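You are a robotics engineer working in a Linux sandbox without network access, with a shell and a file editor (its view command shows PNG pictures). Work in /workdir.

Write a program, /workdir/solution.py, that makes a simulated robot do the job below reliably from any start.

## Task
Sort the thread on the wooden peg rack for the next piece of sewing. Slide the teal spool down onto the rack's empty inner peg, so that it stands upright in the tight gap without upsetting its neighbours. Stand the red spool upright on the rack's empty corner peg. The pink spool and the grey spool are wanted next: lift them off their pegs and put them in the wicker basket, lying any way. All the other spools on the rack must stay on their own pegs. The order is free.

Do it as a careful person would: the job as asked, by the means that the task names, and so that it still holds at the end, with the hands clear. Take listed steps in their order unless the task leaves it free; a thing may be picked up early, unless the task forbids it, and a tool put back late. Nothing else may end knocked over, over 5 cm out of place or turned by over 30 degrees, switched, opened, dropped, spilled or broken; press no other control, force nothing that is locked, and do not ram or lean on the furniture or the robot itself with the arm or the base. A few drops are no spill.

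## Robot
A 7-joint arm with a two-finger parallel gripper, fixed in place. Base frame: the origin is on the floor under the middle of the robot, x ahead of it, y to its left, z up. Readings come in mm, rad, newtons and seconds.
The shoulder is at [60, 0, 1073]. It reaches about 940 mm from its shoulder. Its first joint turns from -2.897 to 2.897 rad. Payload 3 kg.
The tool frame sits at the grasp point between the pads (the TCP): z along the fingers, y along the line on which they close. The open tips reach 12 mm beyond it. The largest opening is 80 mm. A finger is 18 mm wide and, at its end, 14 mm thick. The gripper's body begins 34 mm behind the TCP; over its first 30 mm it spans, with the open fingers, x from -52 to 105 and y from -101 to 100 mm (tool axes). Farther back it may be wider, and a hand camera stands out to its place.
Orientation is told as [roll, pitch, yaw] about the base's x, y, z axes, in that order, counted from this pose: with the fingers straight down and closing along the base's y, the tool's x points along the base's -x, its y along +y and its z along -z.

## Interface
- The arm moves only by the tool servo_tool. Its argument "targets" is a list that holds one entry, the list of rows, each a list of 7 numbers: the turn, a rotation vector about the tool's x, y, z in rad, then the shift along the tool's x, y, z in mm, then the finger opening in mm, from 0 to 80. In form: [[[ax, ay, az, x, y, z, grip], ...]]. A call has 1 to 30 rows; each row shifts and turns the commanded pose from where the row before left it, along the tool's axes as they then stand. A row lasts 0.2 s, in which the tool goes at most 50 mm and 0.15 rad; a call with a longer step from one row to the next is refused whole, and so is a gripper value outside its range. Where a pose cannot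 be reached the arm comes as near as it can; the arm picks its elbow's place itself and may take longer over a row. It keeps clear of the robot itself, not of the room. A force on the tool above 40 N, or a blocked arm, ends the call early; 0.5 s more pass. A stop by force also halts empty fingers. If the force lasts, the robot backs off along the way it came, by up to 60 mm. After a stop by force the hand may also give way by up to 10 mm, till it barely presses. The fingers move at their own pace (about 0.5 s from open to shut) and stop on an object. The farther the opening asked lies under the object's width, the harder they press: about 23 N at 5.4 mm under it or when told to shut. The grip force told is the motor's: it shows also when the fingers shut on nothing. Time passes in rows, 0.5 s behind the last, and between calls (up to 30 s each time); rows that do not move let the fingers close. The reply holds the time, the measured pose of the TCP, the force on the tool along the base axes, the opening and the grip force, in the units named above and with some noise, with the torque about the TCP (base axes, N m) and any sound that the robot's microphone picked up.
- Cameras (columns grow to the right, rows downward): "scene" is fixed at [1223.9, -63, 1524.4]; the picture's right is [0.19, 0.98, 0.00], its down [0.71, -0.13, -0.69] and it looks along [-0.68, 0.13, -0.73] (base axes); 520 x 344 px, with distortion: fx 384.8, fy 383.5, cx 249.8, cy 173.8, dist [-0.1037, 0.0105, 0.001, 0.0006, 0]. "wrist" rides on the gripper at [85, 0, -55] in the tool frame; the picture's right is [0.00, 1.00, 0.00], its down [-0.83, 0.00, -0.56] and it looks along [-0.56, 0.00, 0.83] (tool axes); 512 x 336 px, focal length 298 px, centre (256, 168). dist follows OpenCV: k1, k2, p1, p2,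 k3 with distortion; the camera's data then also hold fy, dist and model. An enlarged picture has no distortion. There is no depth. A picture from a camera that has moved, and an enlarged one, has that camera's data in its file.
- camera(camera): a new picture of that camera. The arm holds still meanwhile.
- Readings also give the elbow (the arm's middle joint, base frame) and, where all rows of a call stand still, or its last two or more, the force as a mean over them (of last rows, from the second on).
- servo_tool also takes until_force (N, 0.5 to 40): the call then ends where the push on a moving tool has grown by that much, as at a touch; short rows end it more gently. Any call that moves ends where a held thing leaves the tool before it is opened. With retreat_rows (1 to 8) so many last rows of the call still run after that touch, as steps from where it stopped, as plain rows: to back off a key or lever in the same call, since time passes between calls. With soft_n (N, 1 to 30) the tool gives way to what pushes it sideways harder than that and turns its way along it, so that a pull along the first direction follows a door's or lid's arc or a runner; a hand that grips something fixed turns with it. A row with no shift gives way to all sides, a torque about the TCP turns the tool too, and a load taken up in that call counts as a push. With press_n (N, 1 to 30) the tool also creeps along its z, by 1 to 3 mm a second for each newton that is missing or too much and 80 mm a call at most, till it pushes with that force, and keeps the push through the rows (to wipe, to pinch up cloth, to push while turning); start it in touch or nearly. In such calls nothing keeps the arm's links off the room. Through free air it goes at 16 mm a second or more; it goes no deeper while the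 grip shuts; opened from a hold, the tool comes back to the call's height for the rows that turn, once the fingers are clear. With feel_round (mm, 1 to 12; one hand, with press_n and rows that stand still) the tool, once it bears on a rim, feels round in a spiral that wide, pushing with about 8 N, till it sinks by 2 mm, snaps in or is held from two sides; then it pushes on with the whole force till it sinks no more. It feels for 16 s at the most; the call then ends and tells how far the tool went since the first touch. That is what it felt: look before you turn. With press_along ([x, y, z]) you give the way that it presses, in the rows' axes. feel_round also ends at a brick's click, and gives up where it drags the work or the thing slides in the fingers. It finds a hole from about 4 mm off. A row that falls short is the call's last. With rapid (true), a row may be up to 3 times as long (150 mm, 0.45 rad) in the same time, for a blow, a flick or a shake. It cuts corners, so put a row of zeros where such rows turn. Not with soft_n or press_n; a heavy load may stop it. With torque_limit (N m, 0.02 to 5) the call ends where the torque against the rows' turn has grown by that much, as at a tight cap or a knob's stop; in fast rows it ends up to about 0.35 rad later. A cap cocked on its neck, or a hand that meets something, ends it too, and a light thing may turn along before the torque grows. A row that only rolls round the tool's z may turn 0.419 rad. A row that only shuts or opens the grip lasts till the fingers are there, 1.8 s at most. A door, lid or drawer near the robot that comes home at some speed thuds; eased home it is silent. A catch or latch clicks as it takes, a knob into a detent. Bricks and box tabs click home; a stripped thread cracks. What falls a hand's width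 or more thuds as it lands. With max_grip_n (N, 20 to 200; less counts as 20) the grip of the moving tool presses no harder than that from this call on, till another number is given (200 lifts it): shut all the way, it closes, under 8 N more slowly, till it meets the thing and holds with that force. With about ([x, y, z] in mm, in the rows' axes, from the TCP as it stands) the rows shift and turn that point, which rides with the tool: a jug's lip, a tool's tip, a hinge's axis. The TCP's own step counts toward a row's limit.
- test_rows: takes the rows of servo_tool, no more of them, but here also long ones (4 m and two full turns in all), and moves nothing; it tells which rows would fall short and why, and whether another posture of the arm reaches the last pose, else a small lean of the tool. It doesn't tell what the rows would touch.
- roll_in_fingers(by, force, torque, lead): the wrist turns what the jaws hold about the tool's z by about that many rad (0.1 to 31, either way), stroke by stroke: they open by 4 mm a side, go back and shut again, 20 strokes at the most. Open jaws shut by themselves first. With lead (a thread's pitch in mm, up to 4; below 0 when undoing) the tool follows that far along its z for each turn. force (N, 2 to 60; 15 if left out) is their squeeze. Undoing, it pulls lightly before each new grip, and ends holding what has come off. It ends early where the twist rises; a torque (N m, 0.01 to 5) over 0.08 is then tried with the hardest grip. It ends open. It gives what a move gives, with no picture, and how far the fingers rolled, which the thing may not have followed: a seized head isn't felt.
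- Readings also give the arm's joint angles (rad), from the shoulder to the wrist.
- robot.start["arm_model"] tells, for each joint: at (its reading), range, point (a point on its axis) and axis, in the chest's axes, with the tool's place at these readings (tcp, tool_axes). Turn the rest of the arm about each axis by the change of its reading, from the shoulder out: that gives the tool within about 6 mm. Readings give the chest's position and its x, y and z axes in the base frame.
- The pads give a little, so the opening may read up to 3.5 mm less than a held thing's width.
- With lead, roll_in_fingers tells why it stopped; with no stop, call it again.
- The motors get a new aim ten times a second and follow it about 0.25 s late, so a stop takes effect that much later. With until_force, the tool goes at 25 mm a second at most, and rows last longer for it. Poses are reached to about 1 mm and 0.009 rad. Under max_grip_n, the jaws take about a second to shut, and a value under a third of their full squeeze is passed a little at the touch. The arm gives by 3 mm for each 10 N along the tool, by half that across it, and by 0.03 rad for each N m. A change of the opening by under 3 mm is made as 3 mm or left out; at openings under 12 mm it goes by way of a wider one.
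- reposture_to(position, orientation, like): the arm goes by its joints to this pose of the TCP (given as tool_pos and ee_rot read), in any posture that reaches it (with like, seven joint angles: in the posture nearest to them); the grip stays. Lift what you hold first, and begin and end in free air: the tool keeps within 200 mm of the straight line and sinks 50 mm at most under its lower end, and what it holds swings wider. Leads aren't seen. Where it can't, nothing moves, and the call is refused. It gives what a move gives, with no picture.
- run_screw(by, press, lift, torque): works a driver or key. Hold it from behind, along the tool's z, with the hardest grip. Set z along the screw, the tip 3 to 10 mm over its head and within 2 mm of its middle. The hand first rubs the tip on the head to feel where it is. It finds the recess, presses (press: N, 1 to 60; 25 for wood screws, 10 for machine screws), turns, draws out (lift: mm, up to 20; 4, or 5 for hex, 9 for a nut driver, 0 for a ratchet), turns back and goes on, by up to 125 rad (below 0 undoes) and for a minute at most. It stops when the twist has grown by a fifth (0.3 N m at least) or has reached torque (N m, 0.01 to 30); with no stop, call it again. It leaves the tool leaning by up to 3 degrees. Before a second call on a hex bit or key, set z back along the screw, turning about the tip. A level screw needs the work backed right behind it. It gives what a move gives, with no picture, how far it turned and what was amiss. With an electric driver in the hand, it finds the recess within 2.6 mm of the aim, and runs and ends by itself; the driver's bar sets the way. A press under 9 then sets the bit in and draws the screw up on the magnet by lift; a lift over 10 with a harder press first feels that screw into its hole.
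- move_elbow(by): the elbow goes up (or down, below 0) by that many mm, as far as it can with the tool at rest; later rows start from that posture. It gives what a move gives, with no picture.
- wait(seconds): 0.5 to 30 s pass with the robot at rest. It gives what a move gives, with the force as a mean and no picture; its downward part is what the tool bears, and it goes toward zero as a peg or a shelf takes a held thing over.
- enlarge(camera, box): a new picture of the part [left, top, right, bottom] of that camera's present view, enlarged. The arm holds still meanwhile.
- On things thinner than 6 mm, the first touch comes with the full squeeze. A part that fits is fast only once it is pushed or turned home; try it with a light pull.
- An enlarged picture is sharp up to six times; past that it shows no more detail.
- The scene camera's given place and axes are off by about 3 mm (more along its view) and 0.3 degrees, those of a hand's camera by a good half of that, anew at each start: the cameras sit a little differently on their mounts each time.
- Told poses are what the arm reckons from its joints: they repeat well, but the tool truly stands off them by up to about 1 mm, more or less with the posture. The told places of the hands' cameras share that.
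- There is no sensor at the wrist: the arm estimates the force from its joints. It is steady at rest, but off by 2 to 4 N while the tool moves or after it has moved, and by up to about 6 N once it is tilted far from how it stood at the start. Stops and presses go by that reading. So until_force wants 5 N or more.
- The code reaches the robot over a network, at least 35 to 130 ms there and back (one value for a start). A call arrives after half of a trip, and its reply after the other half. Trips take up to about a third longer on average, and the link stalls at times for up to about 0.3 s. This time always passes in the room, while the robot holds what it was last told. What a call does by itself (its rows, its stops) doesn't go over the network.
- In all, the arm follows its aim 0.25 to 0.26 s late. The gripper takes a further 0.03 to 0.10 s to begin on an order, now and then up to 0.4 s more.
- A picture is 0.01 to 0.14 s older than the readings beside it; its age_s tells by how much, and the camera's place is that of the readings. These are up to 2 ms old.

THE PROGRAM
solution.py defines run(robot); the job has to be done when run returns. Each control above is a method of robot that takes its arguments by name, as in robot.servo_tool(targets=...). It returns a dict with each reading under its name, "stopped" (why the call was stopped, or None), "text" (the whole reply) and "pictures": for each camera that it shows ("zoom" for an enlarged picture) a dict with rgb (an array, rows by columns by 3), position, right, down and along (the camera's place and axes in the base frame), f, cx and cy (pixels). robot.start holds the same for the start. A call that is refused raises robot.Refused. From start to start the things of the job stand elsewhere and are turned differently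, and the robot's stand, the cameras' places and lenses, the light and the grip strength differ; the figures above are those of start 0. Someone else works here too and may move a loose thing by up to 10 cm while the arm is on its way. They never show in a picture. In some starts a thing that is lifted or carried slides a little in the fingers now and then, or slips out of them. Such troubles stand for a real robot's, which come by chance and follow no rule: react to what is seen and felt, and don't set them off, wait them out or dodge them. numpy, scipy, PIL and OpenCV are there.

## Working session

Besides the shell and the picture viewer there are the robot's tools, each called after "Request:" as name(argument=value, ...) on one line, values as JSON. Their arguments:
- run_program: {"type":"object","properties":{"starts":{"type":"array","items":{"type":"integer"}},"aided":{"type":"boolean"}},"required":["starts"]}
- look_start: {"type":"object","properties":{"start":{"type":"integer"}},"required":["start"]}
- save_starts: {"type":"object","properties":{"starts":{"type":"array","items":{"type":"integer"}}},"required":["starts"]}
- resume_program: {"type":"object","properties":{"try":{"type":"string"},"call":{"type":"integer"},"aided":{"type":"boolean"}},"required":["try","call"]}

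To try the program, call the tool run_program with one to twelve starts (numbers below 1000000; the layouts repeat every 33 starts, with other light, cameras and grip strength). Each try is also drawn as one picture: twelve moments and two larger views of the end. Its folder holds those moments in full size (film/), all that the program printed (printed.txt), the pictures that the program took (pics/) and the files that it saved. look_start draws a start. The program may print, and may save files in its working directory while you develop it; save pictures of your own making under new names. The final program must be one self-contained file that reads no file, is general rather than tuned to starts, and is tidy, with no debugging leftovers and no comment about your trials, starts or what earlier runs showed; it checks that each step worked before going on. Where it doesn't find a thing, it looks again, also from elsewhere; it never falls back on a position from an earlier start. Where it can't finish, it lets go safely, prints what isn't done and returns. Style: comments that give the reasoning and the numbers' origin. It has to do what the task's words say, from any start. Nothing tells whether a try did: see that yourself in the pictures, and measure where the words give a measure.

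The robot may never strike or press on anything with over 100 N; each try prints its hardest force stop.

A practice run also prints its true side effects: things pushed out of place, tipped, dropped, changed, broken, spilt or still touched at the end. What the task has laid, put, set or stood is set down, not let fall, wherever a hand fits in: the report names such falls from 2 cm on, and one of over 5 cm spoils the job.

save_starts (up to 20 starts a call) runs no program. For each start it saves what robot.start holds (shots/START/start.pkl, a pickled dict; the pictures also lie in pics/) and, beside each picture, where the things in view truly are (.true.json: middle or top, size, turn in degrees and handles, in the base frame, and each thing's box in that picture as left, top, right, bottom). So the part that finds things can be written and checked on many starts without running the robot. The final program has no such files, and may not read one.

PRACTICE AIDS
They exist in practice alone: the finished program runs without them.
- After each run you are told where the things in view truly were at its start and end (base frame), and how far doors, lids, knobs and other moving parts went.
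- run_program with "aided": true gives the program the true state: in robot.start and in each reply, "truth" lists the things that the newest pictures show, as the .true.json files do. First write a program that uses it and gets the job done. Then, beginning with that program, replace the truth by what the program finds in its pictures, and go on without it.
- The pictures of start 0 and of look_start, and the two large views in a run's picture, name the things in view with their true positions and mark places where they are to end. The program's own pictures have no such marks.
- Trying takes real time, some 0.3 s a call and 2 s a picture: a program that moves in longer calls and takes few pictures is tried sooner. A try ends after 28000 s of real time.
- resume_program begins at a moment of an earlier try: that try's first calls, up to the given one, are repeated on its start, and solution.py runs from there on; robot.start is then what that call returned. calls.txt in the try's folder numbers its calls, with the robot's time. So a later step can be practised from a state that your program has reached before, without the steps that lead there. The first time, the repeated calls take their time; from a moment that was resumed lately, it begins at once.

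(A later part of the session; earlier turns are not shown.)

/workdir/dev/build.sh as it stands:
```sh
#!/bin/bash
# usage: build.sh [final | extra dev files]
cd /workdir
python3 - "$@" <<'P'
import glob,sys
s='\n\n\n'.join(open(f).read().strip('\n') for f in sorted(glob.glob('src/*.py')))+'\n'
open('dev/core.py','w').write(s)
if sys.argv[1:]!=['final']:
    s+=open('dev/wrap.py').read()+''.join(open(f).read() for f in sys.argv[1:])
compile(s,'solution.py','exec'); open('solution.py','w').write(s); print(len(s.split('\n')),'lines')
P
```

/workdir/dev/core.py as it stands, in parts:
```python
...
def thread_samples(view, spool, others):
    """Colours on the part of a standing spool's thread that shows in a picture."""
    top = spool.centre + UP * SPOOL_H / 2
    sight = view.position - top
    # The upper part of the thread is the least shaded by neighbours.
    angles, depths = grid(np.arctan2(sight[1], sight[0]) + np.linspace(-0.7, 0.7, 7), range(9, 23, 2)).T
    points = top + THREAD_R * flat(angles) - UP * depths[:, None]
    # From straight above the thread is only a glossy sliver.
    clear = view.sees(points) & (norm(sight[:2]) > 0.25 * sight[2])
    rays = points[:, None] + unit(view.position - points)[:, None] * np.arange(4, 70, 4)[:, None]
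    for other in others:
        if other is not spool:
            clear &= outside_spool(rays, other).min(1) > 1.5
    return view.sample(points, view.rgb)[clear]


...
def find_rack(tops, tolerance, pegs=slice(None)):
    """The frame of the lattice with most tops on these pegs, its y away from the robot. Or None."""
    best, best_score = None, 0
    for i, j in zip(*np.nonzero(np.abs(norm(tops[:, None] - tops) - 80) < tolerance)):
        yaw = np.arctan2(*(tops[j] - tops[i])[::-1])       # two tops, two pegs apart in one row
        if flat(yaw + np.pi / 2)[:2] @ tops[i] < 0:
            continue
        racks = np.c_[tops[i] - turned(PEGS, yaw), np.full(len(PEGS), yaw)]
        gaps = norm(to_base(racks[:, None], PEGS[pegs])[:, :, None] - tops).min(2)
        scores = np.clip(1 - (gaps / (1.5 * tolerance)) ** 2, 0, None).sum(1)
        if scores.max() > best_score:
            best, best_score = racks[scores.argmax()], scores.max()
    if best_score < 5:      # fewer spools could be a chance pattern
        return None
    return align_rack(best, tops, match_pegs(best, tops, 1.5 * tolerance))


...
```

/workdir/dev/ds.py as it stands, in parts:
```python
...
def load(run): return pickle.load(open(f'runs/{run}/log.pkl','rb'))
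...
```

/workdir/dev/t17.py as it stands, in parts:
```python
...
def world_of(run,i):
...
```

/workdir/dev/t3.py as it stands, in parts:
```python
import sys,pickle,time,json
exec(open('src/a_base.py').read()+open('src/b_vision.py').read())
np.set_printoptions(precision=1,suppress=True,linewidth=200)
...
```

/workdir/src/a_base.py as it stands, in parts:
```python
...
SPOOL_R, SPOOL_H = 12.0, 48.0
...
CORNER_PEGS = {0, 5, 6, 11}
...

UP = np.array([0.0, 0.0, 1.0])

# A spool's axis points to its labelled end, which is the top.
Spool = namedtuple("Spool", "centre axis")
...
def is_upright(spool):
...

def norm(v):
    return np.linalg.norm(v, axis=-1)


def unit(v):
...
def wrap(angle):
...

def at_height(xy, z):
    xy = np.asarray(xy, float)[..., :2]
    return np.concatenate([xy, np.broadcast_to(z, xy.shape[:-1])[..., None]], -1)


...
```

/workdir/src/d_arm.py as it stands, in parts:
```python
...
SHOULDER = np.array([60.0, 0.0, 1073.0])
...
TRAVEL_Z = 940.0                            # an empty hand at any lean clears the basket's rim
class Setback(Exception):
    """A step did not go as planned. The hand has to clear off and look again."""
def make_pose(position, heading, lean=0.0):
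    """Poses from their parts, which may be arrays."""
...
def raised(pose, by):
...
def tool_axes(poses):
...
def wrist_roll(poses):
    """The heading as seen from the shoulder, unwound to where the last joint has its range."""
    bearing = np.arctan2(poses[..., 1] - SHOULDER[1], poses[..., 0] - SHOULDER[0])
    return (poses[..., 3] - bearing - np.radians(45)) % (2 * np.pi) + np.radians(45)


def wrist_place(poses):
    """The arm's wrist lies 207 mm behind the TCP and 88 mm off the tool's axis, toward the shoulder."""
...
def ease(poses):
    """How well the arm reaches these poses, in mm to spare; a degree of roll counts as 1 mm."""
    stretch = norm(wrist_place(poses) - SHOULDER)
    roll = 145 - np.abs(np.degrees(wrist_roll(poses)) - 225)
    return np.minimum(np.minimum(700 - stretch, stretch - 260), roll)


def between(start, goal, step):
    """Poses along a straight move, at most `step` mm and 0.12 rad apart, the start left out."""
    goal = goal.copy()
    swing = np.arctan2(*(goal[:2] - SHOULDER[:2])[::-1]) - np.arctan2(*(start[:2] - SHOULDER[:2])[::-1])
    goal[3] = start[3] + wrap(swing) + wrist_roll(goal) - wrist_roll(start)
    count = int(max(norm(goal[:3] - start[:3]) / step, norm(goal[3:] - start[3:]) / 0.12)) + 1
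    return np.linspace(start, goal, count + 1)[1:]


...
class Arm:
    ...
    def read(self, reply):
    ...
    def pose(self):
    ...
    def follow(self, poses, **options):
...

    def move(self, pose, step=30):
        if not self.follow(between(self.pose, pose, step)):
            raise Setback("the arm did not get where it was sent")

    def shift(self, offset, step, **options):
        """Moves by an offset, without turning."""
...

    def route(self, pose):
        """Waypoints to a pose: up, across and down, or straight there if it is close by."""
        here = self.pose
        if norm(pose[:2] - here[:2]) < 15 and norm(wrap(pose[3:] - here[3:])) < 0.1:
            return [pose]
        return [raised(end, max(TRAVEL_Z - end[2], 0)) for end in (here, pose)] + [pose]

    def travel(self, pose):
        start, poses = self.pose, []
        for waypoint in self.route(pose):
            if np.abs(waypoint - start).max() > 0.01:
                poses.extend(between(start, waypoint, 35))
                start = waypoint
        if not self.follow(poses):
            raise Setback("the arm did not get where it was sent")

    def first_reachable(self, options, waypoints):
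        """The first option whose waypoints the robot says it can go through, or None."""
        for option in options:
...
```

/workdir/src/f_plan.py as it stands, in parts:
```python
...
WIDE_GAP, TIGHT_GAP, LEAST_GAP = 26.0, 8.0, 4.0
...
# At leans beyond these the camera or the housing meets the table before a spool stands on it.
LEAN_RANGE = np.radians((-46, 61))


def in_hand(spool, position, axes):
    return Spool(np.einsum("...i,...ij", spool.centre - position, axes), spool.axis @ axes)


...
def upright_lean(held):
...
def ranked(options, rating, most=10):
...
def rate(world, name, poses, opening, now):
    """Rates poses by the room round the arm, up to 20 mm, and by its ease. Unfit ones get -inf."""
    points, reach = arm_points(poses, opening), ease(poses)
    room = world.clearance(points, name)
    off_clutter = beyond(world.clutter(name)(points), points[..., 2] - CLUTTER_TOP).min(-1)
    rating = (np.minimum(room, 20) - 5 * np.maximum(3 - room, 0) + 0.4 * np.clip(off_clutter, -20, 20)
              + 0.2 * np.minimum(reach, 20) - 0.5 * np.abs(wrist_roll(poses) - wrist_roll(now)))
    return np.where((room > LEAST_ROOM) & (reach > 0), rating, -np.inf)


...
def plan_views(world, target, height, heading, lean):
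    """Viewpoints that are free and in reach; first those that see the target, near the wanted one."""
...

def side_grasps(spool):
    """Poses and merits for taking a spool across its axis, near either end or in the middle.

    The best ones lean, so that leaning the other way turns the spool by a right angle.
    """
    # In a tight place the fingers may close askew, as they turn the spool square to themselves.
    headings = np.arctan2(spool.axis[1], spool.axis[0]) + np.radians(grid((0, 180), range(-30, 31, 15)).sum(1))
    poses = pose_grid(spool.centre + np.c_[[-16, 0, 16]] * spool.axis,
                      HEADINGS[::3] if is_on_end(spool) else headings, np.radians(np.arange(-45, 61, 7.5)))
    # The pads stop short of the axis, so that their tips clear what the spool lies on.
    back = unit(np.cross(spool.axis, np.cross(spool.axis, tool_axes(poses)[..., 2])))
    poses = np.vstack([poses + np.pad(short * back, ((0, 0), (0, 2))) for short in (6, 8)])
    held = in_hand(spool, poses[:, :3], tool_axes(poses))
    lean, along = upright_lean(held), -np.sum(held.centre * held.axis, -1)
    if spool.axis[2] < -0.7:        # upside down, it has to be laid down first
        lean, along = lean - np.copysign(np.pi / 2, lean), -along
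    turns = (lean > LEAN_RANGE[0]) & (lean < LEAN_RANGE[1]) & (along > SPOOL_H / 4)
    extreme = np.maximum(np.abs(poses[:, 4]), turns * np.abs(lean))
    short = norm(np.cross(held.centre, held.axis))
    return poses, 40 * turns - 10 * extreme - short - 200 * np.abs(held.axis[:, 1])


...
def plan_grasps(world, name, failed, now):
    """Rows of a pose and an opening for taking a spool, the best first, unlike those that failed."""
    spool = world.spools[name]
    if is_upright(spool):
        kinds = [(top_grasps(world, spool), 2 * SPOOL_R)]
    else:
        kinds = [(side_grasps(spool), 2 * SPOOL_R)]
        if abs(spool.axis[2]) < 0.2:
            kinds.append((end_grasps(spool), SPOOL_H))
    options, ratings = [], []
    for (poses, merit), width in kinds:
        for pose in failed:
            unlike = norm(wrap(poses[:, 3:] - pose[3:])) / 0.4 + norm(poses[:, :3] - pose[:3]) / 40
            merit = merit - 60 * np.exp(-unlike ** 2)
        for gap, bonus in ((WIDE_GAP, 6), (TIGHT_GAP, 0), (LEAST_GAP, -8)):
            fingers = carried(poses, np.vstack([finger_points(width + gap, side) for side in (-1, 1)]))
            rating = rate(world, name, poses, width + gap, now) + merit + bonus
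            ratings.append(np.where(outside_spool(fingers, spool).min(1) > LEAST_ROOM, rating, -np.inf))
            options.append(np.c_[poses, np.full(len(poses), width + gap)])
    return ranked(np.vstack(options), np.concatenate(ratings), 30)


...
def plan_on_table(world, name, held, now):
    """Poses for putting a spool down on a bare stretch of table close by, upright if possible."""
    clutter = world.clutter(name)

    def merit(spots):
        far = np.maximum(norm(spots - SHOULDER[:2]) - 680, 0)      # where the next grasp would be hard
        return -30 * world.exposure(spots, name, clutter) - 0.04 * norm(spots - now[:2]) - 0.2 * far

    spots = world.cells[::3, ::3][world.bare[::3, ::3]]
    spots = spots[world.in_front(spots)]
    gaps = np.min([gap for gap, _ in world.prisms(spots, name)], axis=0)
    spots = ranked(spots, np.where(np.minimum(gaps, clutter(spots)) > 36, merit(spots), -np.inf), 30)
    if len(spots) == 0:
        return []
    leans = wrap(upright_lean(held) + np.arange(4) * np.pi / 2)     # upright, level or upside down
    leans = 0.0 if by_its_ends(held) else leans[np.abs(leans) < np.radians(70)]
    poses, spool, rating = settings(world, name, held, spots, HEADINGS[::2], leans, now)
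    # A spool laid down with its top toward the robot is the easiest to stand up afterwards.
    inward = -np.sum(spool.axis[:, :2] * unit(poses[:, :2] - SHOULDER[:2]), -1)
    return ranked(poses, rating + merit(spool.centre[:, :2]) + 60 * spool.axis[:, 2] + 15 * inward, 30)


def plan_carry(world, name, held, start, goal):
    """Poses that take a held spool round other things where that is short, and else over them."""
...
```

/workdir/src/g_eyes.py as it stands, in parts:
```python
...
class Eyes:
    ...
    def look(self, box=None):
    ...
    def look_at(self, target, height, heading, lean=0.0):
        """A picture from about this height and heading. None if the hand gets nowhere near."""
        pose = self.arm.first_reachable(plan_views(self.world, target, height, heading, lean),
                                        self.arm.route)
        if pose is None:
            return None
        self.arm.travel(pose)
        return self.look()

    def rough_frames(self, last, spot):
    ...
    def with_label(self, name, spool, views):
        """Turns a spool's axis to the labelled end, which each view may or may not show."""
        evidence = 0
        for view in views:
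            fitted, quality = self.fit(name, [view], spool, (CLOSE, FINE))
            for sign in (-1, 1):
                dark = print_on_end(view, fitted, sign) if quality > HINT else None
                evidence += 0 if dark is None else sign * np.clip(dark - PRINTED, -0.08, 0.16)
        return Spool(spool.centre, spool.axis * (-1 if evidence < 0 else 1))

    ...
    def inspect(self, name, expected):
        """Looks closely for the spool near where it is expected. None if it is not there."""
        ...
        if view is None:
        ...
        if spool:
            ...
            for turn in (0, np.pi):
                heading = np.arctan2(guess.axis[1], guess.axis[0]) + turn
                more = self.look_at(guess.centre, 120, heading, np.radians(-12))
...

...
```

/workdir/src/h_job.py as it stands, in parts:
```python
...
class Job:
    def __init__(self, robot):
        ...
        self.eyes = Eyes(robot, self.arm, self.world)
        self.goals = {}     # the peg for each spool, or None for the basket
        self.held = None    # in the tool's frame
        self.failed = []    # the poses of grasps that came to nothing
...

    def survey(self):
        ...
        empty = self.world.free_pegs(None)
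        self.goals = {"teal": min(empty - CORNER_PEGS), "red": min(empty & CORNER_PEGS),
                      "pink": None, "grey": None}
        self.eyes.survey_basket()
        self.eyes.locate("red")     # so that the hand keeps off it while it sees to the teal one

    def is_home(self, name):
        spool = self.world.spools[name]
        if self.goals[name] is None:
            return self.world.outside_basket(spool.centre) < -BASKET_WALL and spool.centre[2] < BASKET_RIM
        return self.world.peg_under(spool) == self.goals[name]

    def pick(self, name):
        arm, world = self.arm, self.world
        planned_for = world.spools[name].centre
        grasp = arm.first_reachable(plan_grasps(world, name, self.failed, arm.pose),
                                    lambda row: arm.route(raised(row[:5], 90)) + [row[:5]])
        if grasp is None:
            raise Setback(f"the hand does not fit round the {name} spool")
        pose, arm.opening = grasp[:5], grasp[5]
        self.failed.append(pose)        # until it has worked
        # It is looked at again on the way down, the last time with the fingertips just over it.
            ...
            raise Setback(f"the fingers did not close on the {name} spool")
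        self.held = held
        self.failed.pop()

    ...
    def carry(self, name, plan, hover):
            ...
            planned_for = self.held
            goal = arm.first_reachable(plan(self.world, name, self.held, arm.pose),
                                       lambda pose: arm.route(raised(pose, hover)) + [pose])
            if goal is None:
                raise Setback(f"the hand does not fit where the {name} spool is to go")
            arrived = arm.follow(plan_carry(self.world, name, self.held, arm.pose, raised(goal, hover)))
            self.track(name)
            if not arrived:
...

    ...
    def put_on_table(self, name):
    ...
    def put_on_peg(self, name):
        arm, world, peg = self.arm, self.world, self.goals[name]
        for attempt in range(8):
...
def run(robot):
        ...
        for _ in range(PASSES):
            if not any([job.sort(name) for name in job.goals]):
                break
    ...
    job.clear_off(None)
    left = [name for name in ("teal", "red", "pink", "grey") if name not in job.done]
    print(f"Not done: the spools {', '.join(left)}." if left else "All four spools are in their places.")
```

```bash
cd /workdir && python3 - <<'EOF'
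def sub(f,a,b):
    s=open(f).read(); assert s.count(a)==1,(f,a,s.count(a)); open(f,'w').write(s.replace(a,b))
sub('src/a_base.py','''UP = np.array([0.0, 0.0, 1.0])
''','''FOR_PEGS, FOR_BASKET = ("teal", "red"), ("pink", "grey")

UP = np.array([0.0, 0.0, 1.0])
''')
sub('src/a_base.py','''def norm(v):''','''def pointing(spool, direction):
    """The spool with that end taken as its top which points more nearly this way."""
    return Spool(spool.centre, spool.axis * np.where(spool.axis @ direction < 0, -1, 1)[..., None])


def norm(v):''')
sub('src/d_arm.py','''    """How well the arm reaches these poses, in mm to spare; a degree of roll counts as 1 mm."""
    stretch = norm(wrist_place(poses) - SHOULDER)
    roll = 145 - np.abs(np.degrees(wrist_roll(poses)) - 225)
    return np.minimum(np.minimum(700 - stretch, stretch - 260), roll)
''','''    """How well the arm reaches these poses with its elbow up, in mm or degrees to spare.

    The figures are the arm model's: an upper arm of 327 mm, a forearm of 393 mm whose axis dips by
    another 12 degrees, and a hand that bends up from that axis by 33 degrees at most.
    """
    out, fingers = wrist_place(poses) - SHOULDER, tool_axes(poses)[..., 2]
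    stretch, level = norm(out), norm(out[..., :2])
    at_wrist = np.arccos(np.clip((393 ** 2 + stretch ** 2 - 327 ** 2) / (2 * 393 * stretch), -1, 1))
    forearm_dip = np.degrees(at_wrist - np.arctan2(out[..., 2], level)) + 12
    hand_dip = np.degrees(np.arctan2(-fingers[..., 2], np.sum(fingers[..., :2] * unit(out[..., :2]), -1)))
    roll = 145 - np.abs(np.degrees(wrist_roll(poses)) - 225)
    return np.min([700 - stretch, stretch - 260, hand_dip - forearm_dip + 28, roll], axis=0)
''')
s=open('src/d_arm.py').read()
i=s.index('    def route(self, pose):')
s=s[:i]+'''    def route(self, pose):
        """Poses that lead to a pose: up, across and down, or straight there if it is close by."""
        start = self.pose
        corners = [raised(end, max(TRAVEL_Z - end[2], 0)) for end in (start, pose)]
        if norm(pose[:2] - start[:2]) < 15 and norm(wrap(pose[3:] - start[3:])) < 0.1:
            corners = []
        return np.vstack([between(a, b, 35) for a, b in zip([start, *corners], [*corners, pose])])

    def travel(self, pose):
        if not self.follow(self.route(pose)):
            raise Setback("the arm did not get where it was sent")

    def can_follow(self, poses):
        """Asks the robot whether the arm reaches all these poses, one after the other."""
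        poses = poses[::-(len(poses) // 25 + 1)][::-1]      # few rows are allowed, but long ones
        rows = self.rows([(pose[:3], tool_axes(pose)) for pose in poses])
        return "would fall short" not in self.robot.test_rows(targets=[rows])["text"]
'''
s=s.replace('''    def move(self, pose, step=30):
        if not self.follow(between(self.pose, pose, step)):
            raise Setback("the arm did not get where it was sent")

''','')
open('src/d_arm.py','w').write(s)
sub('src/g_eyes.py','''        pose = self.arm.first_reachable(plan_views(self.world, target, height, heading, lean),
                                        self.arm.route)
        if pose is None:
            return None
        self.arm.travel(pose)
        return self.look()
''','''        for pose in plan_views(self.world, target, height, heading, lean):
            if self.arm.can_follow(self.arm.route(pose)):
                self.arm.travel(pose)
                return self.look()
        return None
''')
sub('src/g_eyes.py','''        evidence = 0
''','''        if name in FOR_BASKET:      # where it may lie any way
            return pointing(spool, UP)
        evidence = 0
''')
sub('src/h_job.py','''        grasp = arm.first_reachable(plan_grasps(world, name, self.failed, arm.pose),
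                                    lambda row: arm.route(raised(row[:5], 90)) + [row[:5]])
        if grasp is None:
            raise Setback(f"the hand does not fit round the {name} spool")
        pose, arm.opening = grasp[:5], grasp[5]
''','''        for pose, opening in plan_grasps(world, name, self.failed, arm.pose):
            if arm.can_follow(np.vstack([arm.route(raised(pose, 90)), pose])):
                break
        else:
            raise Setback(f"the hand does not fit round the {name} spool")
        arm.opening = opening
''')
sub('src/h_job.py','''        self.held = held
''','''        self.held = pointing(held, BACKWARD) if name in FOR_BASKET else held
''')
sub('src/h_job.py','''            goal = arm.first_reachable(plan(self.world, name, self.held, arm.pose),
                                       lambda pose: arm.route(raised(pose, hover)) + [pose])
            if goal is None:
                raise Setback(f"the hand does not fit where the {name} spool is to go")
            arrived = arm.follow(plan_carry(self.world, name, self.held, arm.pose, raised(goal, hover)))
''','''            for goal in plan(self.world, name, self.held, arm.pose):
                path = plan_carry(self.world, name, self.held, arm.pose, raised(goal, hover))
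                if arm.can_follow(np.vstack([path, goal])):
                    break
            else:
                raise Setback(f"the hand does not fit where the {name} spool is to go")
            arrived = arm.follow(path)
''')
sub('src/h_job.py','''        spool = self.world.spools[name]
        if self.goals[name] is None:        # either end will do as its top: the one that is handier
            handier = UP + 0.3 * unit(at_height(SHOULDER - spool.centre, 0))
            spool = self.world.spools[name] = Spool(spool.centre, spool.axis * np.sign(spool.axis @ handier))
        self.pick(name)
        if not is_upright(spool):
            self.put_on_table(name)
        elif self.goals[name] is None:
''','''        upright = is_upright(self.world.spools[name])
        self.pick(name)
        if not upright:
            self.put_on_table(name)
        elif name in FOR_BASKET:
''')
sub('src/h_job.py','''        self.goals = {}     # the peg for each spool, or None for the basket
''','''        self.pegs = {}      # for the teal and the red spool
''')
sub('src/h_job.py','''        self.goals = {"teal": min(empty - CORNER_PEGS), "red": min(empty & CORNER_PEGS),
                      "pink": None, "grey": None}
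''','''        self.pegs = {"teal": min(empty - CORNER_PEGS), "red": min(empty & CORNER_PEGS)}
''')
sub('src/h_job.py','''        if self.goals[name] is None:
            return self''','''        if name in FOR_BASKET:
            return self''')
sub('src/h_job.py','== self.goals[name]','== self.pegs[name]')
sub('src/h_job.py','self.world, self.goals[name]','self.world, self.pegs[name]')
sub('src/h_job.py','for name in job.goals]','for name in FOR_PEGS + FOR_BASKET]')
sub('src/h_job.py','for name in ("teal", "red", "pink", "grey") if','for name in FOR_PEGS + FOR_BASKET if')
sub('src/f_plan.py','''def in_hand(''','''BACKWARD = np.array([0.0, 0.0, -1.0])       # from the fingertips to the hand, in the tool's frame


def in_hand(''')
sub('src/f_plan.py','''np.radians((-46, 61))


BACKWARD''','''np.radians((-46, 61))
BACKWARD''')
sub('src/f_plan.py','def side_grasps(spool):','def side_grasps(name, spool):')
sub('src/f_plan.py','''    lean, along = upright_lean(held), -np''','''    if name in FOR_BASKET:      # either end will do as its top
        held = pointing(held, BACKWARD)
    lean, along = upright_lean(held), -np''')
sub('src/f_plan.py','side_grasps(spool), 2','side_grasps(name, spool), 2')
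sub('src/f_plan.py','"""Rows of a pose and an opening for','"""Pairs of a pose and an opening for')
sub('src/f_plan.py','''    return ranked(np.vstack(options), np.concatenate(ratings), 30)''','''    return [(row[:5], row[5]) for row in ranked(np.vstack(options), np.concatenate(ratings), 30)]''')
sub('src/f_plan.py','''    spots = world.cells[::3, ::3][world.bare[::3, ::3]]''','''    spots = world.cells[::5, ::5][world.bare[::5, ::5]]''')
sub('src/f_plan.py','''    # A spool laid down with its top toward the robot is the easiest to stand up afterwards.
    inward = -np.sum(spool.axis[:, :2] * unit(poses[:, :2] - SHOULDER[:2]), -1)
    return ranked(poses, rating + merit(spool.centre[:, :2]) + 60 * spool.axis[:, 2] + 15 * inward, 30)
''','''    # A spool that is laid down needs room for the leaning hand that is to stand it up afterwards.
    lying = np.isfinite(rating) & (np.abs(spool.axis[:, 2]) < 0.5)
    tops, azimuths = (spool.centre + 16 * spool.axis + 7 * UP)[lying], azimuth(spool.axis[lying])
    later = [rate(world, name, make_pose(tops, azimuths + turn, lean), 2 * SPOOL_R + TIGHT_GAP, now)
             for turn, lean in np.radians([(0, -30), (180, 45)])]
    rating[lying] += np.max(later, axis=0, initial=-40)
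    return ranked(poses, rating + merit(spool.centre[:, :2]) + 80 * spool.axis[:, 2], 30)
''')
sub('src/a_base.py','''def at_height(''','''def azimuth(v):
    return np.arctan2(v[..., 1], v[..., 0])


def at_height(''')
import re,glob
for f in glob.glob('src/*.py'):
    s=open(f).read()
    s=s.replace('np.arctan2(spool.axis[1], spool.axis[0])','azimuth(spool.axis)').replace('np.arctan2(guess.axis[1], guess.axis[0])','azimuth(guess.axis)')
    s=s.replace('np.arctan2(sight[1], sight[0])','azimuth(sight)').replace('np.arctan2(*(tops[j] - tops[i])[::-1])','azimuth(tops[j] - tops[i])')
    s=s.replace('np.arctan2(poses[..., 1] - SHOULDER[1], poses[..., 0] - SHOULDER[0])','azimuth(poses[..., :3] - SHOULDER)')
    s=s.replace('np.arctan2(*(goal[:2] - SHOULDER[:2])[::-1]) - np.arctan2(*(start[:2] - SHOULDER[:2])[::-1])','azimuth(goal[:3] - SHOULDER) - azimuth(start[:3] - SHOULDER)')
    open(f,'w').write(s)
EOF
dev/build.sh; cat > dev/t20.py <<'EOF'
exec(open('dev/t17.py').read().split("if __name__")[0])
run='015_start3'
w=world_of(run,68); name='pink'; now=make_pose([300,450,900],3.0)
for held in (Spool(np.array([16.7,0,5.2]),np.array([1.,0,0])),Spool(np.array([0,0,9.]),np.array([0,1.,0]))):
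    t=time.time(); P=plan_on_table(w,name,held,now); print('%.1fs'%(time.time()-t))
    p=P[0]; sp=Spool(p[:3]+tool_axes(p)@held.centre,tool_axes(p)@held.axis); print(p,sp)
    w.spools[name]=sp; t=time.time(); g=plan_grasps(w,name,[],now); print('%.1fs'%(time.time()-t),[(p[:3],np.degrees(p[3:]),o,ease(p)) for p,o in g[:2]])
    p=g[0][0]; h=pointing(in_hand(sp,p[:3],tool_axes(p)),BACKWARD); P=plan_on_table(w,name,h,p); print(P[0][:3],np.degrees(P[0][3:]),tool_axes(P[0])@h.axis,ease(P[0]))
    t=time.time(); path=plan_carry(w,name,h,p,raised(P[0],20)); print(len(path),ease(path).round(),'%.1fs'%(time.time()-t))
print(ease(make_pose([306.7,418.6,770.2],np.radians(-119),np.radians(-30))))
EOF
python3 dev/t20.py
```

```text
1755 lines
1.0s
[566.6 464.5 767.2   5.2   0. ] Spool(centre=array([575., 450., 762.]), axis=array([ 0.5, -0.9,  0. ]))
2.9s [(array([583. , 436.1, 770. ]), array([120.,  45.]), np.float64(50.0), np.float64(0.17437527855949497)), (array([583. , 436.1, 768. ]), array([120.,  45.]), np.float64(50.0), np.float64(0.17437527855949497))]
[592. 450. 790.] [180. -45.] [ 0. -0.  1.] 16.9212737014344
20 [ 0.  0.  3.  7. 10. 13. 17. 20. 23. 27. 30. 33. 37. 40. 43. 47. 43. 35. 27. 18.] 0.2s
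1.0s
[325.  425.  771.    5.2   0. ] Spool(centre=array([325., 425., 762.]), axis=array([-0.9, -0.5,  0. ]))
2.8s [(array([311.1, 417. , 770. ]), array([-150.,  -30.]), np.float64(50.0), np.float64(2.821324684802967)), (array([311.1, 417. , 768. ]), array([-150.,  -30.]), np.float64(50.0), np.float64(2.5867056327031293))]
[381.1 419.9 790. ] [140.  60.] [ 0. -0.  1.] 7.4105834171530205
21 [ 4.  5.  7. 16. 24. 31. 39. 45. 49. 46. 42. 39. 35. 32. 28. 25. 21. 18. 14. 11.  7.] 0.2s
-4.549039501796081
```

```bash
cd /workdir && python3 - <<'EOF'
def sub(f,a,b):
    s=open(f).read(); assert s.count(a)==1,(f,a,s.count(a)); open(f,'w').write(s.replace(a,b))
sub('src/f_plan.py','''    rating = (np.minimum(room, 20) - 5 * np.maximum(3 - room, 0) + 0.4 * np.clip(off_clutter, -20, 20)
              + 0.2 * np.minimum(reach, 20) - 0.5 * np.abs(wrist_roll(poses) - wrist_roll(now)))
''','''    rating = (np.minimum(room, 20) - 5 * np.maximum(3 - room, 0) + 0.4 * np.clip(off_clutter, -20, 20)
              + 0.2 * np.minimum(reach, 20) - np.maximum(12 - reach, 0)
              - 0.5 * np.abs(wrist_roll(poses) - wrist_roll(now)))
''')
EOF
dev/build.sh; python3 dev/t20.py
```

```text
1756 lines
0.9s
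[562.2 460.7 767.2   5.6   0. ] Spool(centre=array([575., 450., 762.]), axis=array([ 0.8, -0.6,  0. ]))
2.7s [(array([587.3, 439.7, 770. ]), array([140.,  45.]), np.float64(50.0), np.float64(20.17296393406795)), (array([587.3, 439.7, 768. ]), array([140.,  45.]), np.float64(50.0), np.float64(20.17296393406795))]
[592. 450. 790.] [180. -45.] [ 0. -0.  1.] 16.9212737014344
18 [20. 20. 20. 23. 25. 28. 31. 33. 36. 39. 41. 44. 47. 49. 44. 36. 28. 18.] 0.2s
0.9s
[375.  400.  771.    4.9   0. ] Spool(centre=array([375., 400., 762.]), axis=array([-1. , -0.2,  0. ]))
2.7s [(array([359.2, 397.2, 770. ]), array([-170.,  -30.]), np.float64(50.0), np.float64(12.297579046659877)), (array([359.2, 397.2, 768. ]), array([-170.,  -30.]), np.float64(50.0), np.float64(12.066895024874128))]
[382.5 397.3 790. ] [160.  60.] [ 0. -0.  1.] 29.071322568189544
17 [14. 15. 24. 31. 38. 45. 48. 46. 44. 42. 40. 38. 36. 35. 33. 31. 29.] 0.2s
-4.549039501796081
```

Request:
run_program(starts=[9,10,11,12,13,14], aided=true)

```text
start 9: the program ran to its end; ended at 234 s after 153 calls; force stops 0; side effects: none; picture: runs/016_start9/film.png
truly, at the start (base frame, mm): thread spool middle [623.0, 457.0, 774.0], turned -95.0 degrees; front free rack peg top [430.0, 567.0, 764.0], turned 0.0 degrees; thread spool middle [248.0, 535.0, 774.0], turned 5.0 degrees; back free rack peg top [310.0, 613.0, 764.0], turned 0.0 degrees; thread spool middle [310.0, 567.0, 788.0], turned -120.0 degrees; sewing basket middle [24.0, 475.0, 800.0], turned 0.0 degrees; thread spool middle [510.0, 567.0, 788.0], turned 80.0 degrees; thread spool middle [390.0, 567.0, 788.0], turned -40.0 degrees; thread spool middle [470.0, 567.0, 788.0], turned 40.0 degrees; thread spool middle [350.0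, 567.0, 788.0], turned -80.0 degrees; thread spool middle [350.0, 613.0, 788.0], turned 40.0 degrees; thread spool middle [390.0, 613.0, 788.0], turned 80.0 degrees; thread spool middle [430.0, 613.0, 788.0], turned 120.0 degrees; thread rack middle [410.0, 590.0, 776.0], turned 0.0 degrees; thread spool middle [470.0, 613.0, 788.0], turned 160.0 degrees; thread spool middle [510.0, 613.0, 788.0], turned -160.0 degrees
truly, at the end (base frame, mm): thread spool middle [430.0, 566.0, 788.0], turned -144.0 degrees; front free rack peg top [431.0, 566.0, 764.0], turned 0.0 degrees; thread spool middle [311.0, 612.0, 788.0], turned -74.0 degrees; back free rack peg top [311.0, 612.0, 764.0], turned 0.0 degrees; thread spool middle [34.0, 522.0, 782.0], turned 110.0 degrees; sewing basket middle [24.0, 475.0, 800.0], turned 0.0 degrees; thread spool middle [-6.0, 426.0, 782.0], turned 129.0 degrees; thread spool middle [391.0, 566.0, 788.0], turned -40.0 degrees; thread spool middle [471.0, 567.0, 788.0], turned 40.0 degrees; thread spool middle [-26.0, 487.0, 782.0], turned -90.0 degrees; thread spool middle [44.0, 460.0, 782.0], turned -43.0 degrees; stubby screwdriver middle [-160.0, 688.0, 766.0], turned 172.0 degrees; tailors chalk middle [134.0, 708.0, 753.0], turned 25.0 degrees; thread spool middle [351.0, 566.0, 788.0], turned -80.0 degrees; thread spool middle [351.0, 612.0, 788.0], turned 40.0 degrees; empty bobbin middle [-14.0, 837.0, 760.0], turned 93.0 degrees
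truly, parts that move: speed pedal turns from 0 (shut) to 8 (open) degrees: -0 at the start, -0 to -0 on the way, -0 at the end
All four spools are in their places.

start 10: the program ran to its end; ended at 332 s after 219 calls; force stops 0; side effects: none; picture: runs/016_start10/film.png
truly, at the start (base frame, mm): thread spool middle [619.0, 497.0, 774.0], turned -20.0 degrees; front free rack peg top [380.0, 517.0, 764.0], turned 0.0 degrees; thread spool middle [336.0, 390.0, 774.0], turned 94.0 degrees; back free rack peg top [260.0, 563.0, 764.0], turned 0.0 degrees; thread spool middle [260.0, 517.0, 788.0], turned -120.0 degrees; sewing basket middle [53.0, 428.0, 800.0], turned -175.0 degrees; thread spool middle [460.0, 517.0, 788.0], turned 80.0 degrees; thread spool middle [340.0, 517.0, 788.0], turned -40.0 degrees; thread spool middle [420.0, 517.0, 788.0], turned 40.0 degrees; thread spool middle [300.0, 517.0, 788.0], turned -80.0 degrees; thread spool middle [104.0, 420.0, 782.0], turned 95.0 degrees; thread spool middle [300.0, 563.0, 788.0], turned 40.0 degrees; thread spool middle [340.0, 563.0, 788.0], turned 80.0 degrees; thread spool middle [380.0, 563.0, 788.0], turned 120.0 degrees
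truly, at the end (base frame, mm): thread spool middle [380.0, 517.0, 788.0], turned -13.0 degrees; front free rack peg top [380.0, 517.0, 764.0], turned 0.0 degrees; thread spool middle [260.0, 563.0, 788.0], turned -132.0 degrees; back free rack peg top [260.0, 563.0, 764.0], turned 0.0 degrees; thread spool middle [46.0, 379.0, 782.0], turned 133.0 degrees; sewing basket middle [53.0, 428.0, 800.0], turned -175.0 degrees; thread spool middle [79.0, 454.0, 782.0], turned 135.0 degrees; thread spool middle [340.0, 517.0, 788.0], turned -40.0 degrees; thread spool middle [420.0, 517.0, 788.0], turned 40.0 degrees; thread spool middle [104.0, 421.0, 782.0], turned 95.0 degrees; thread spool middle [32.0, 441.0, 782.0], turned 142.0 degrees; tailors chalk middle [84.0, 658.0, 753.0], turned 25.0 degrees; thread spool middle [300.0, 517.0, 788.0], turned -80.0 degrees; thread spool middle [300.0, 563.0, 788.0], turned 40.0 degrees; thread spool middle [340.0, 563.0, 788.0], turned 80.0 degrees; thread rack middle [360.0, 540.0, 776.0], turned 0.0 degrees
truly, parts that move: speed pedal turns from 0 (shut) to 8 (open) degrees: -0 at the start, -0 to -0 on the way, -0 at the end
the teal spool slipped out of the fingers; looking again
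All four spools are in their places.

start 11: the program ran to its end; ended at 222 s after 170 calls; force stops 0; side effects: none; picture: runs/016_start11/film.png
truly, at the start (base frame, mm): thread spool middle [555.0, 469.0, 774.0], turned -42.0 degrees; front free rack peg top [430.0, 567.0, 764.0], turned 0.0 degrees; thread spool middle [309.0, 435.0, 774.0], turned -180.0 degrees; back free rack peg top [310.0, 613.0, 764.0], turned 0.0 degrees; thread spool middle [310.0, 567.0, 788.0], turned -120.0 degrees; sewing basket middle [90.0, 552.0, 800.0], turned 179.0 degrees; thread spool middle [510.0, 567.0, 788.0], turned 80.0 degrees; thread spool middle [390.0, 567.0, 788.0], turned -40.0 degrees; thread spool middle [470.0, 567.0, 788.0], turned 40.0 degrees; thread spool middle [350.0, 567.0, 788.0], turned -80.0 degrees; thread spool middle [350.0, 613.0, 788.0], turned 40.0 degrees; thread spool middle [140.0, 539.0, 782.0], turned 89.0 degrees; thread spool middle [390.0, 613.0, 788.0], turned 80.0 degrees; thread spool middle [430.0, 613.0, 788.0], turned 120.0 degrees; thread rack middle [410.0, 590.0, 776.0], turned 0.0 degrees; thread spool middle [470.0, 613.0, 788.0], turned 160.0 degrees
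truly, at the end (base frame, mm): thread spool middle [430.0, 568.0, 788.0], turned -91.0 degrees; front free rack peg top [430.0, 567.0, 764.0], turned 0.0 degrees; thread spool middle [311.0, 613.0, 788.0], turned -87.0 degrees; back free rack peg top [310.0, 613.0, 764.0], turned 0.0 degrees; thread spool middle [189.0, 531.0, 782.0], turned -157.0 degrees; sewing basket middle [90.0, 552.0, 800.0], turned 179.0 degrees; thread spool middle [81.0, 505.0, 782.0], turned 28.0 degrees; thread spool middle [390.0, 567.0, 788.0], turned -40.0 degrees; thread spool middle [470.0, 567.0, 788.0], turned 40.0 degrees; thread spool middle [70.0, 567.0, 782.0], turned 136.0 degrees; thread spool middle [140.0, 539.0, 782.0], turned 89.0 degrees; tailors chalk middle [134.0, 708.0, 753.0], turned 25.0 degrees; thread spool middle [350.0, 567.0, 788.0], turned -80.0 degrees; thread spool middle [350.0, 613.0, 788.0], turned 40.0 degrees; stubby screwdriver middle [-160.0, 688.0, 766.0], turned 172.0 degrees; thread spool middle [390.0, 613.0, 788.0], turned 80.0 degrees
truly, parts that move: speed pedal turns from 0 (shut) to 8 (open) degrees: -0 at the start, -0 to -0 on the way, -0 at the end; length dial turns from 0 (shut) to 220 (open) degrees: 110 at the start, 110 to 110 on the way, 110 at the end
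the red spool slipped out of the fingers; looking again
the pink spool slipped out of the fingers; looking again
All four spools are in their places.

start 12: the program ran to its end; ended at 207 s after 145 calls; force stops 0; side effects: none; picture: runs/016_start12/film.png
truly, at the start (base frame, mm): thread spool middle [458.0, 410.0, 774.0], turned 56.0 degrees; front free rack peg top [430.0, 567.0, 764.0], turned 0.0 degrees; thread spool middle [374.0, 493.0, 774.0], turned 141.0 degrees; back free rack peg top [310.0, 613.0, 764.0], turned 0.0 degrees; thread spool middle [310.0, 567.0, 788.0], turned -120.0 degrees; sewing basket middle [63.0, 505.0, 800.0], turned -178.0 degrees; thread spool middle [510.0, 567.0, 788.0], turned 80.0 degrees; thread spool middle [390.0, 567.0, 788.0], turned -40.0 degrees; thread spool middle [470.0, 567.0, 788.0], turned 40.0 degrees; thread spool middle [350.0, 567.0, 788.0], turned -80.0 degrees
truly, at the end (base frame, mm): thread spool middle [431.0, 567.0, 788.0], turned 7.0 degrees; front free rack peg top [430.0, 567.0, 764.0], turned 0.0 degrees; thread spool middle [311.0, 614.0, 788.0], turned -79.0 degrees; back free rack peg top [310.0, 614.0, 764.0], turned 0.0 degrees; thread spool middle [57.0, 457.0, 782.0], turned 114.0 degrees; sewing basket middle [63.0, 505.0, 800.0], turned -178.0 degrees; thread spool middle [93.0, 532.0, 782.0], turned 132.0 degrees; thread spool middle [390.0, 568.0, 788.0], turned -40.0 degrees; thread spool middle [470.0, 567.0, 788.0], turned 40.0 degrees; thread spool middle [113.0, 495.0, 782.0], turned 92.0 degrees; thread spool middle [42.0, 519.0, 782.0], turned 139.0 degrees; tailors chalk middle [134.0, 708.0, 753.0], turned 25.0 degrees; thread spool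 middle [350.0, 568.0, 788.0], turned -80.0 degrees; thread spool middle [350.0, 614.0, 788.0], turned 40.0 degrees; stubby screwdriver middle [-160.0, 688.0, 766.0], turned 172.0 degrees; thread spool middle [390.0, 614.0, 788.0], turned 80.0 degrees
truly, parts that move: speed pedal turns from 0 (shut) to 8 (open) degrees: -0 at the start, -0 to -0 on the way, -0 at the end
All four spools are in their places.

start 13: the program ran to its end; ended at 274 s after 172 calls; force stops 0; side effects: none; picture: runs/016_start13/film.png
truly, at the start (base frame, mm): thread spool middle [644.0, 409.0, 774.0], turned -117.0 degrees; front free rack peg top [480.0, 567.0, 764.0], turned 0.0 degrees; thread spool middle [553.0, 402.0, 774.0], turned -103.0 degrees; back free rack peg top [360.0, 613.0, 764.0], turned 0.0 degrees; thread spool middle [360.0, 567.0, 788.0], turned -120.0 degrees; sewing basket middle [70.0, 530.0, 800.0], turned 0.0 degrees; thread spool middle [560.0, 567.0, 788.0], turned 80.0 degrees; thread spool middle [440.0, 567.0, 788.0], turned -40.0 degrees; thread spool middle [520.0, 567.0, 788.0], turned 40.0 degrees; thread spool middle [400.0, 567.0, 788.0], turned -80.0 degrees
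truly, at the end (base frame, mm): thread spool middle [481.0, 567.0, 788.0], turned 14.0 degrees; front free rack peg top [480.0, 566.0, 764.0], turned 0.0 degrees; thread spool middle [360.0, 613.0, 788.0], turned -54.0 degrees; back free rack peg top [361.0, 612.0, 764.0], turned 0.0 degrees; thread spool middle [39.0, 482.0, 782.0], turned -151.0 degrees; sewing basket middle [70.0, 530.0, 800.0], turned 0.0 degrees; thread spool middle [82.0, 578.0, 782.0], turned 16.0 degrees; thread spool middle [440.0, 566.0, 788.0], turned -40.0 degrees; thread spool middle [520.0, 566.0, 788.0], turned 40.0 degrees; thread spool middle [90.0, 515.0, 782.0], turned -43.0 degrees; thread spool middle [20.0, 542.0, 782.0], turned -90.0 degrees; tailors chalk middle [184.0, 708.0, 753.0], turned 25.0 degrees; stubby screwdriver middle [-110.0, 688.0, 766.0], turned 172.0 degrees; lint brush middle [-106.0, 740.0, 753.0], turned 14.0 degrees; bobbin middle [112.0, 831.0, 760.0], turned 155.0 degrees; empty bobbin middle [74.0, 834.0, 760.0], turned 124.0 degrees
truly, parts that move: speed pedal turns from 0 (shut) to 8 (open) degrees: -0 at the start, -0 to -0 on the way, -0 at the end
the grey spool slipped out of the fingers; looking again
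All four spools are in their places.

start 14: the program ran to its end; ended at 234 s after 147 calls; force stops 0; side effects: none; picture: runs/016_start14/film.png
truly, at the start (base frame, mm): thread spool middle [537.0, 86.0, 774.0], turned -111.0 degrees; front free rack peg top [670.0, 132.0, 764.0], turned -45.0 degrees; thread spool middle [642.0, 68.0, 774.0], turned -171.0 degrees; back free rack peg top [617.0, 250.0, 764.0], turned -45.0 degrees; thread spool middle [585.0, 217.0, 788.0], turned -165.0 degrees; sewing basket middle [353.0, 396.0, 800.0], turned -45.0 degrees; thread spool middle [726.0, 76.0, 788.0], turned 35.0 degrees; thread spool middle [641.0, 161.0, 788.0], turned -85.0 degrees; thread spool middle [698.0, 104.0, 788.0], turned -5.0 degrees; thread spool middle [327.0, 440.0, 782.0], turned -135.0 degrees; thread spool middle [357.0, 371.0, 782.0], turned -88.0 degrees; stubby screwdriver middle [338.0, 635.0, 766.0], turned 127.0 degrees
truly, at the end (base frame, mm): thread spool middle [670.0, 132.0, 788.0], turned -161.0 degrees; front free rack peg top [670.0, 132.0, 764.0], turned -45.0 degrees; thread spool middle [617.0, 249.0, 788.0], turned -109.0 degrees; back free rack peg top [617.0, 249.0, 764.0], turned -45.0 degrees; thread spool middle [394.0, 422.0, 782.0], turned 67.0 degrees; sewing basket middle [353.0, 396.0, 800.0], turned -45.0 degrees; thread spool middle [301.0, 385.0, 782.0], turned 84.0 degrees; thread spool middle [641.0, 160.0, 788.0], turned -85.0 degrees; thread spool middle [698.0, 104.0, 788.0], turned -5.0 degrees; thread spool middle [327.0, 440.0, 782.0], turned -135.0 degrees; thread spool middle [357.0, 371.0, 782.0], turned -88.0 degrees; stubby screwdriver middle [338.0,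 635.0, 766.0], turned 127.0 degrees; tailors chalk middle [560.0, 442.0, 753.0], turned -20.0 degrees; lint brush middle [377.0, 669.0, 753.0], turned -31.0 degrees; empty bobbin middle [571.0, 608.0, 760.0], turned 79.0 degrees; empty bobbin middle [546.0, 637.0, 760.0], turned 48.0 degrees
truly, parts that move: speed pedal turns from 0 (shut) to 8 (open) degrees: -0 at the start, -0 to -0 on the way, -0 at the end
All four spools are in their places.
```

```bash
cd /workdir && cat > dev/summ.py <<'EOF'
import sys,re,pickle,numpy as np,glob
for run in sys.argv[1:]:
    N=open(run+'/notes.txt').read().split('\n'); M=pickle.load(open(run+'/moves.pkl','rb'))
    out=[]
    for l in N:
        if l.startswith('pick') and 'SETBACK' not in l: out.append('| '+l.split()[1])
        elif l.startswith('refit_rack'): out.append('ins')
        elif l.startswith('lower') and 'SETBACK' not in l: out.append('low')
        elif 'SETBACK' in l and not l.startswith(('put_on_peg SETBACK the %s' % 'x','sort')):
            s='!'+re.sub(r'the \w+ spool ','',l.split('SETBACK ')[1])[:22]
            if not out or out[-1]!=s: out.append(s)
        elif l.startswith('inspect') and l.split('->')[1].strip().startswith('None'): out.append('?')
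        elif l.startswith('locate') and 'False' in l: out.append('LOST')
        elif 'test would' in l and (not out or out[-1]!='t'): out.append('t')
        elif l.startswith('read_hand'):
            v=[np.array(re.findall(r'-?\d+\.?\d*',x),float) for x in l.split('->')]
            d=np.linalg.norm(v[0][:3]-v[1][:3]); a=np.linalg.norm(v[0][3:6]-v[1][3:6])
            if d>2.5 or a>0.04 or d==0: out.append('slid(%.0f,%.2f)'%(d,a))
    F=max(np.linalg.norm(m['force']) for m in M)
    print(run[5:],'F%.0f'%F,' '.join(out))
EOF
python3 dev/summ.py runs/015* runs/016*
```

```text
015_start3 F4 | teal ins | red ins | pink !slipped out of the fin | pink !slipped out of the fin | pink low | pink low | pink low | pink !slipped out of the fin | pink low | pink slid(2,0.05) slid(5,0.08) slid(1,0.04) low | pink slid(6,0.13) low | pink slid(6,0.10) low t | pink t !the hand does not fit  t !the hand does not fit  | pink slid(0,0.00) low | grey low | pink low
015_start7 F3 | teal ins | red ins | pink low | grey low
015_start8 F4 | teal ins | red ins | pink low | grey slid(4,0.03) low
016_start10 F5 | teal !slipped out of the fin | teal slid(0,0.00) low | teal ins | red ins | pink low | grey low
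016_start11 F4 | teal ins | red !slipped out of the fin | red ins | pink !slipped out of the fin | grey low
016_start12 F6 | teal ins | red ins | pink low | grey low
016_start13 F6 | teal slid(3,0.01) ins | red ins | pink low | grey !slipped out of the fin | grey low
016_start14 F5 | teal ins | red slid(3,0.01) ins | pink slid(5,0.01) low | grey low
016_start9 F4 | teal ins | red ins | pink slid(3,0.02) low | grey low
```

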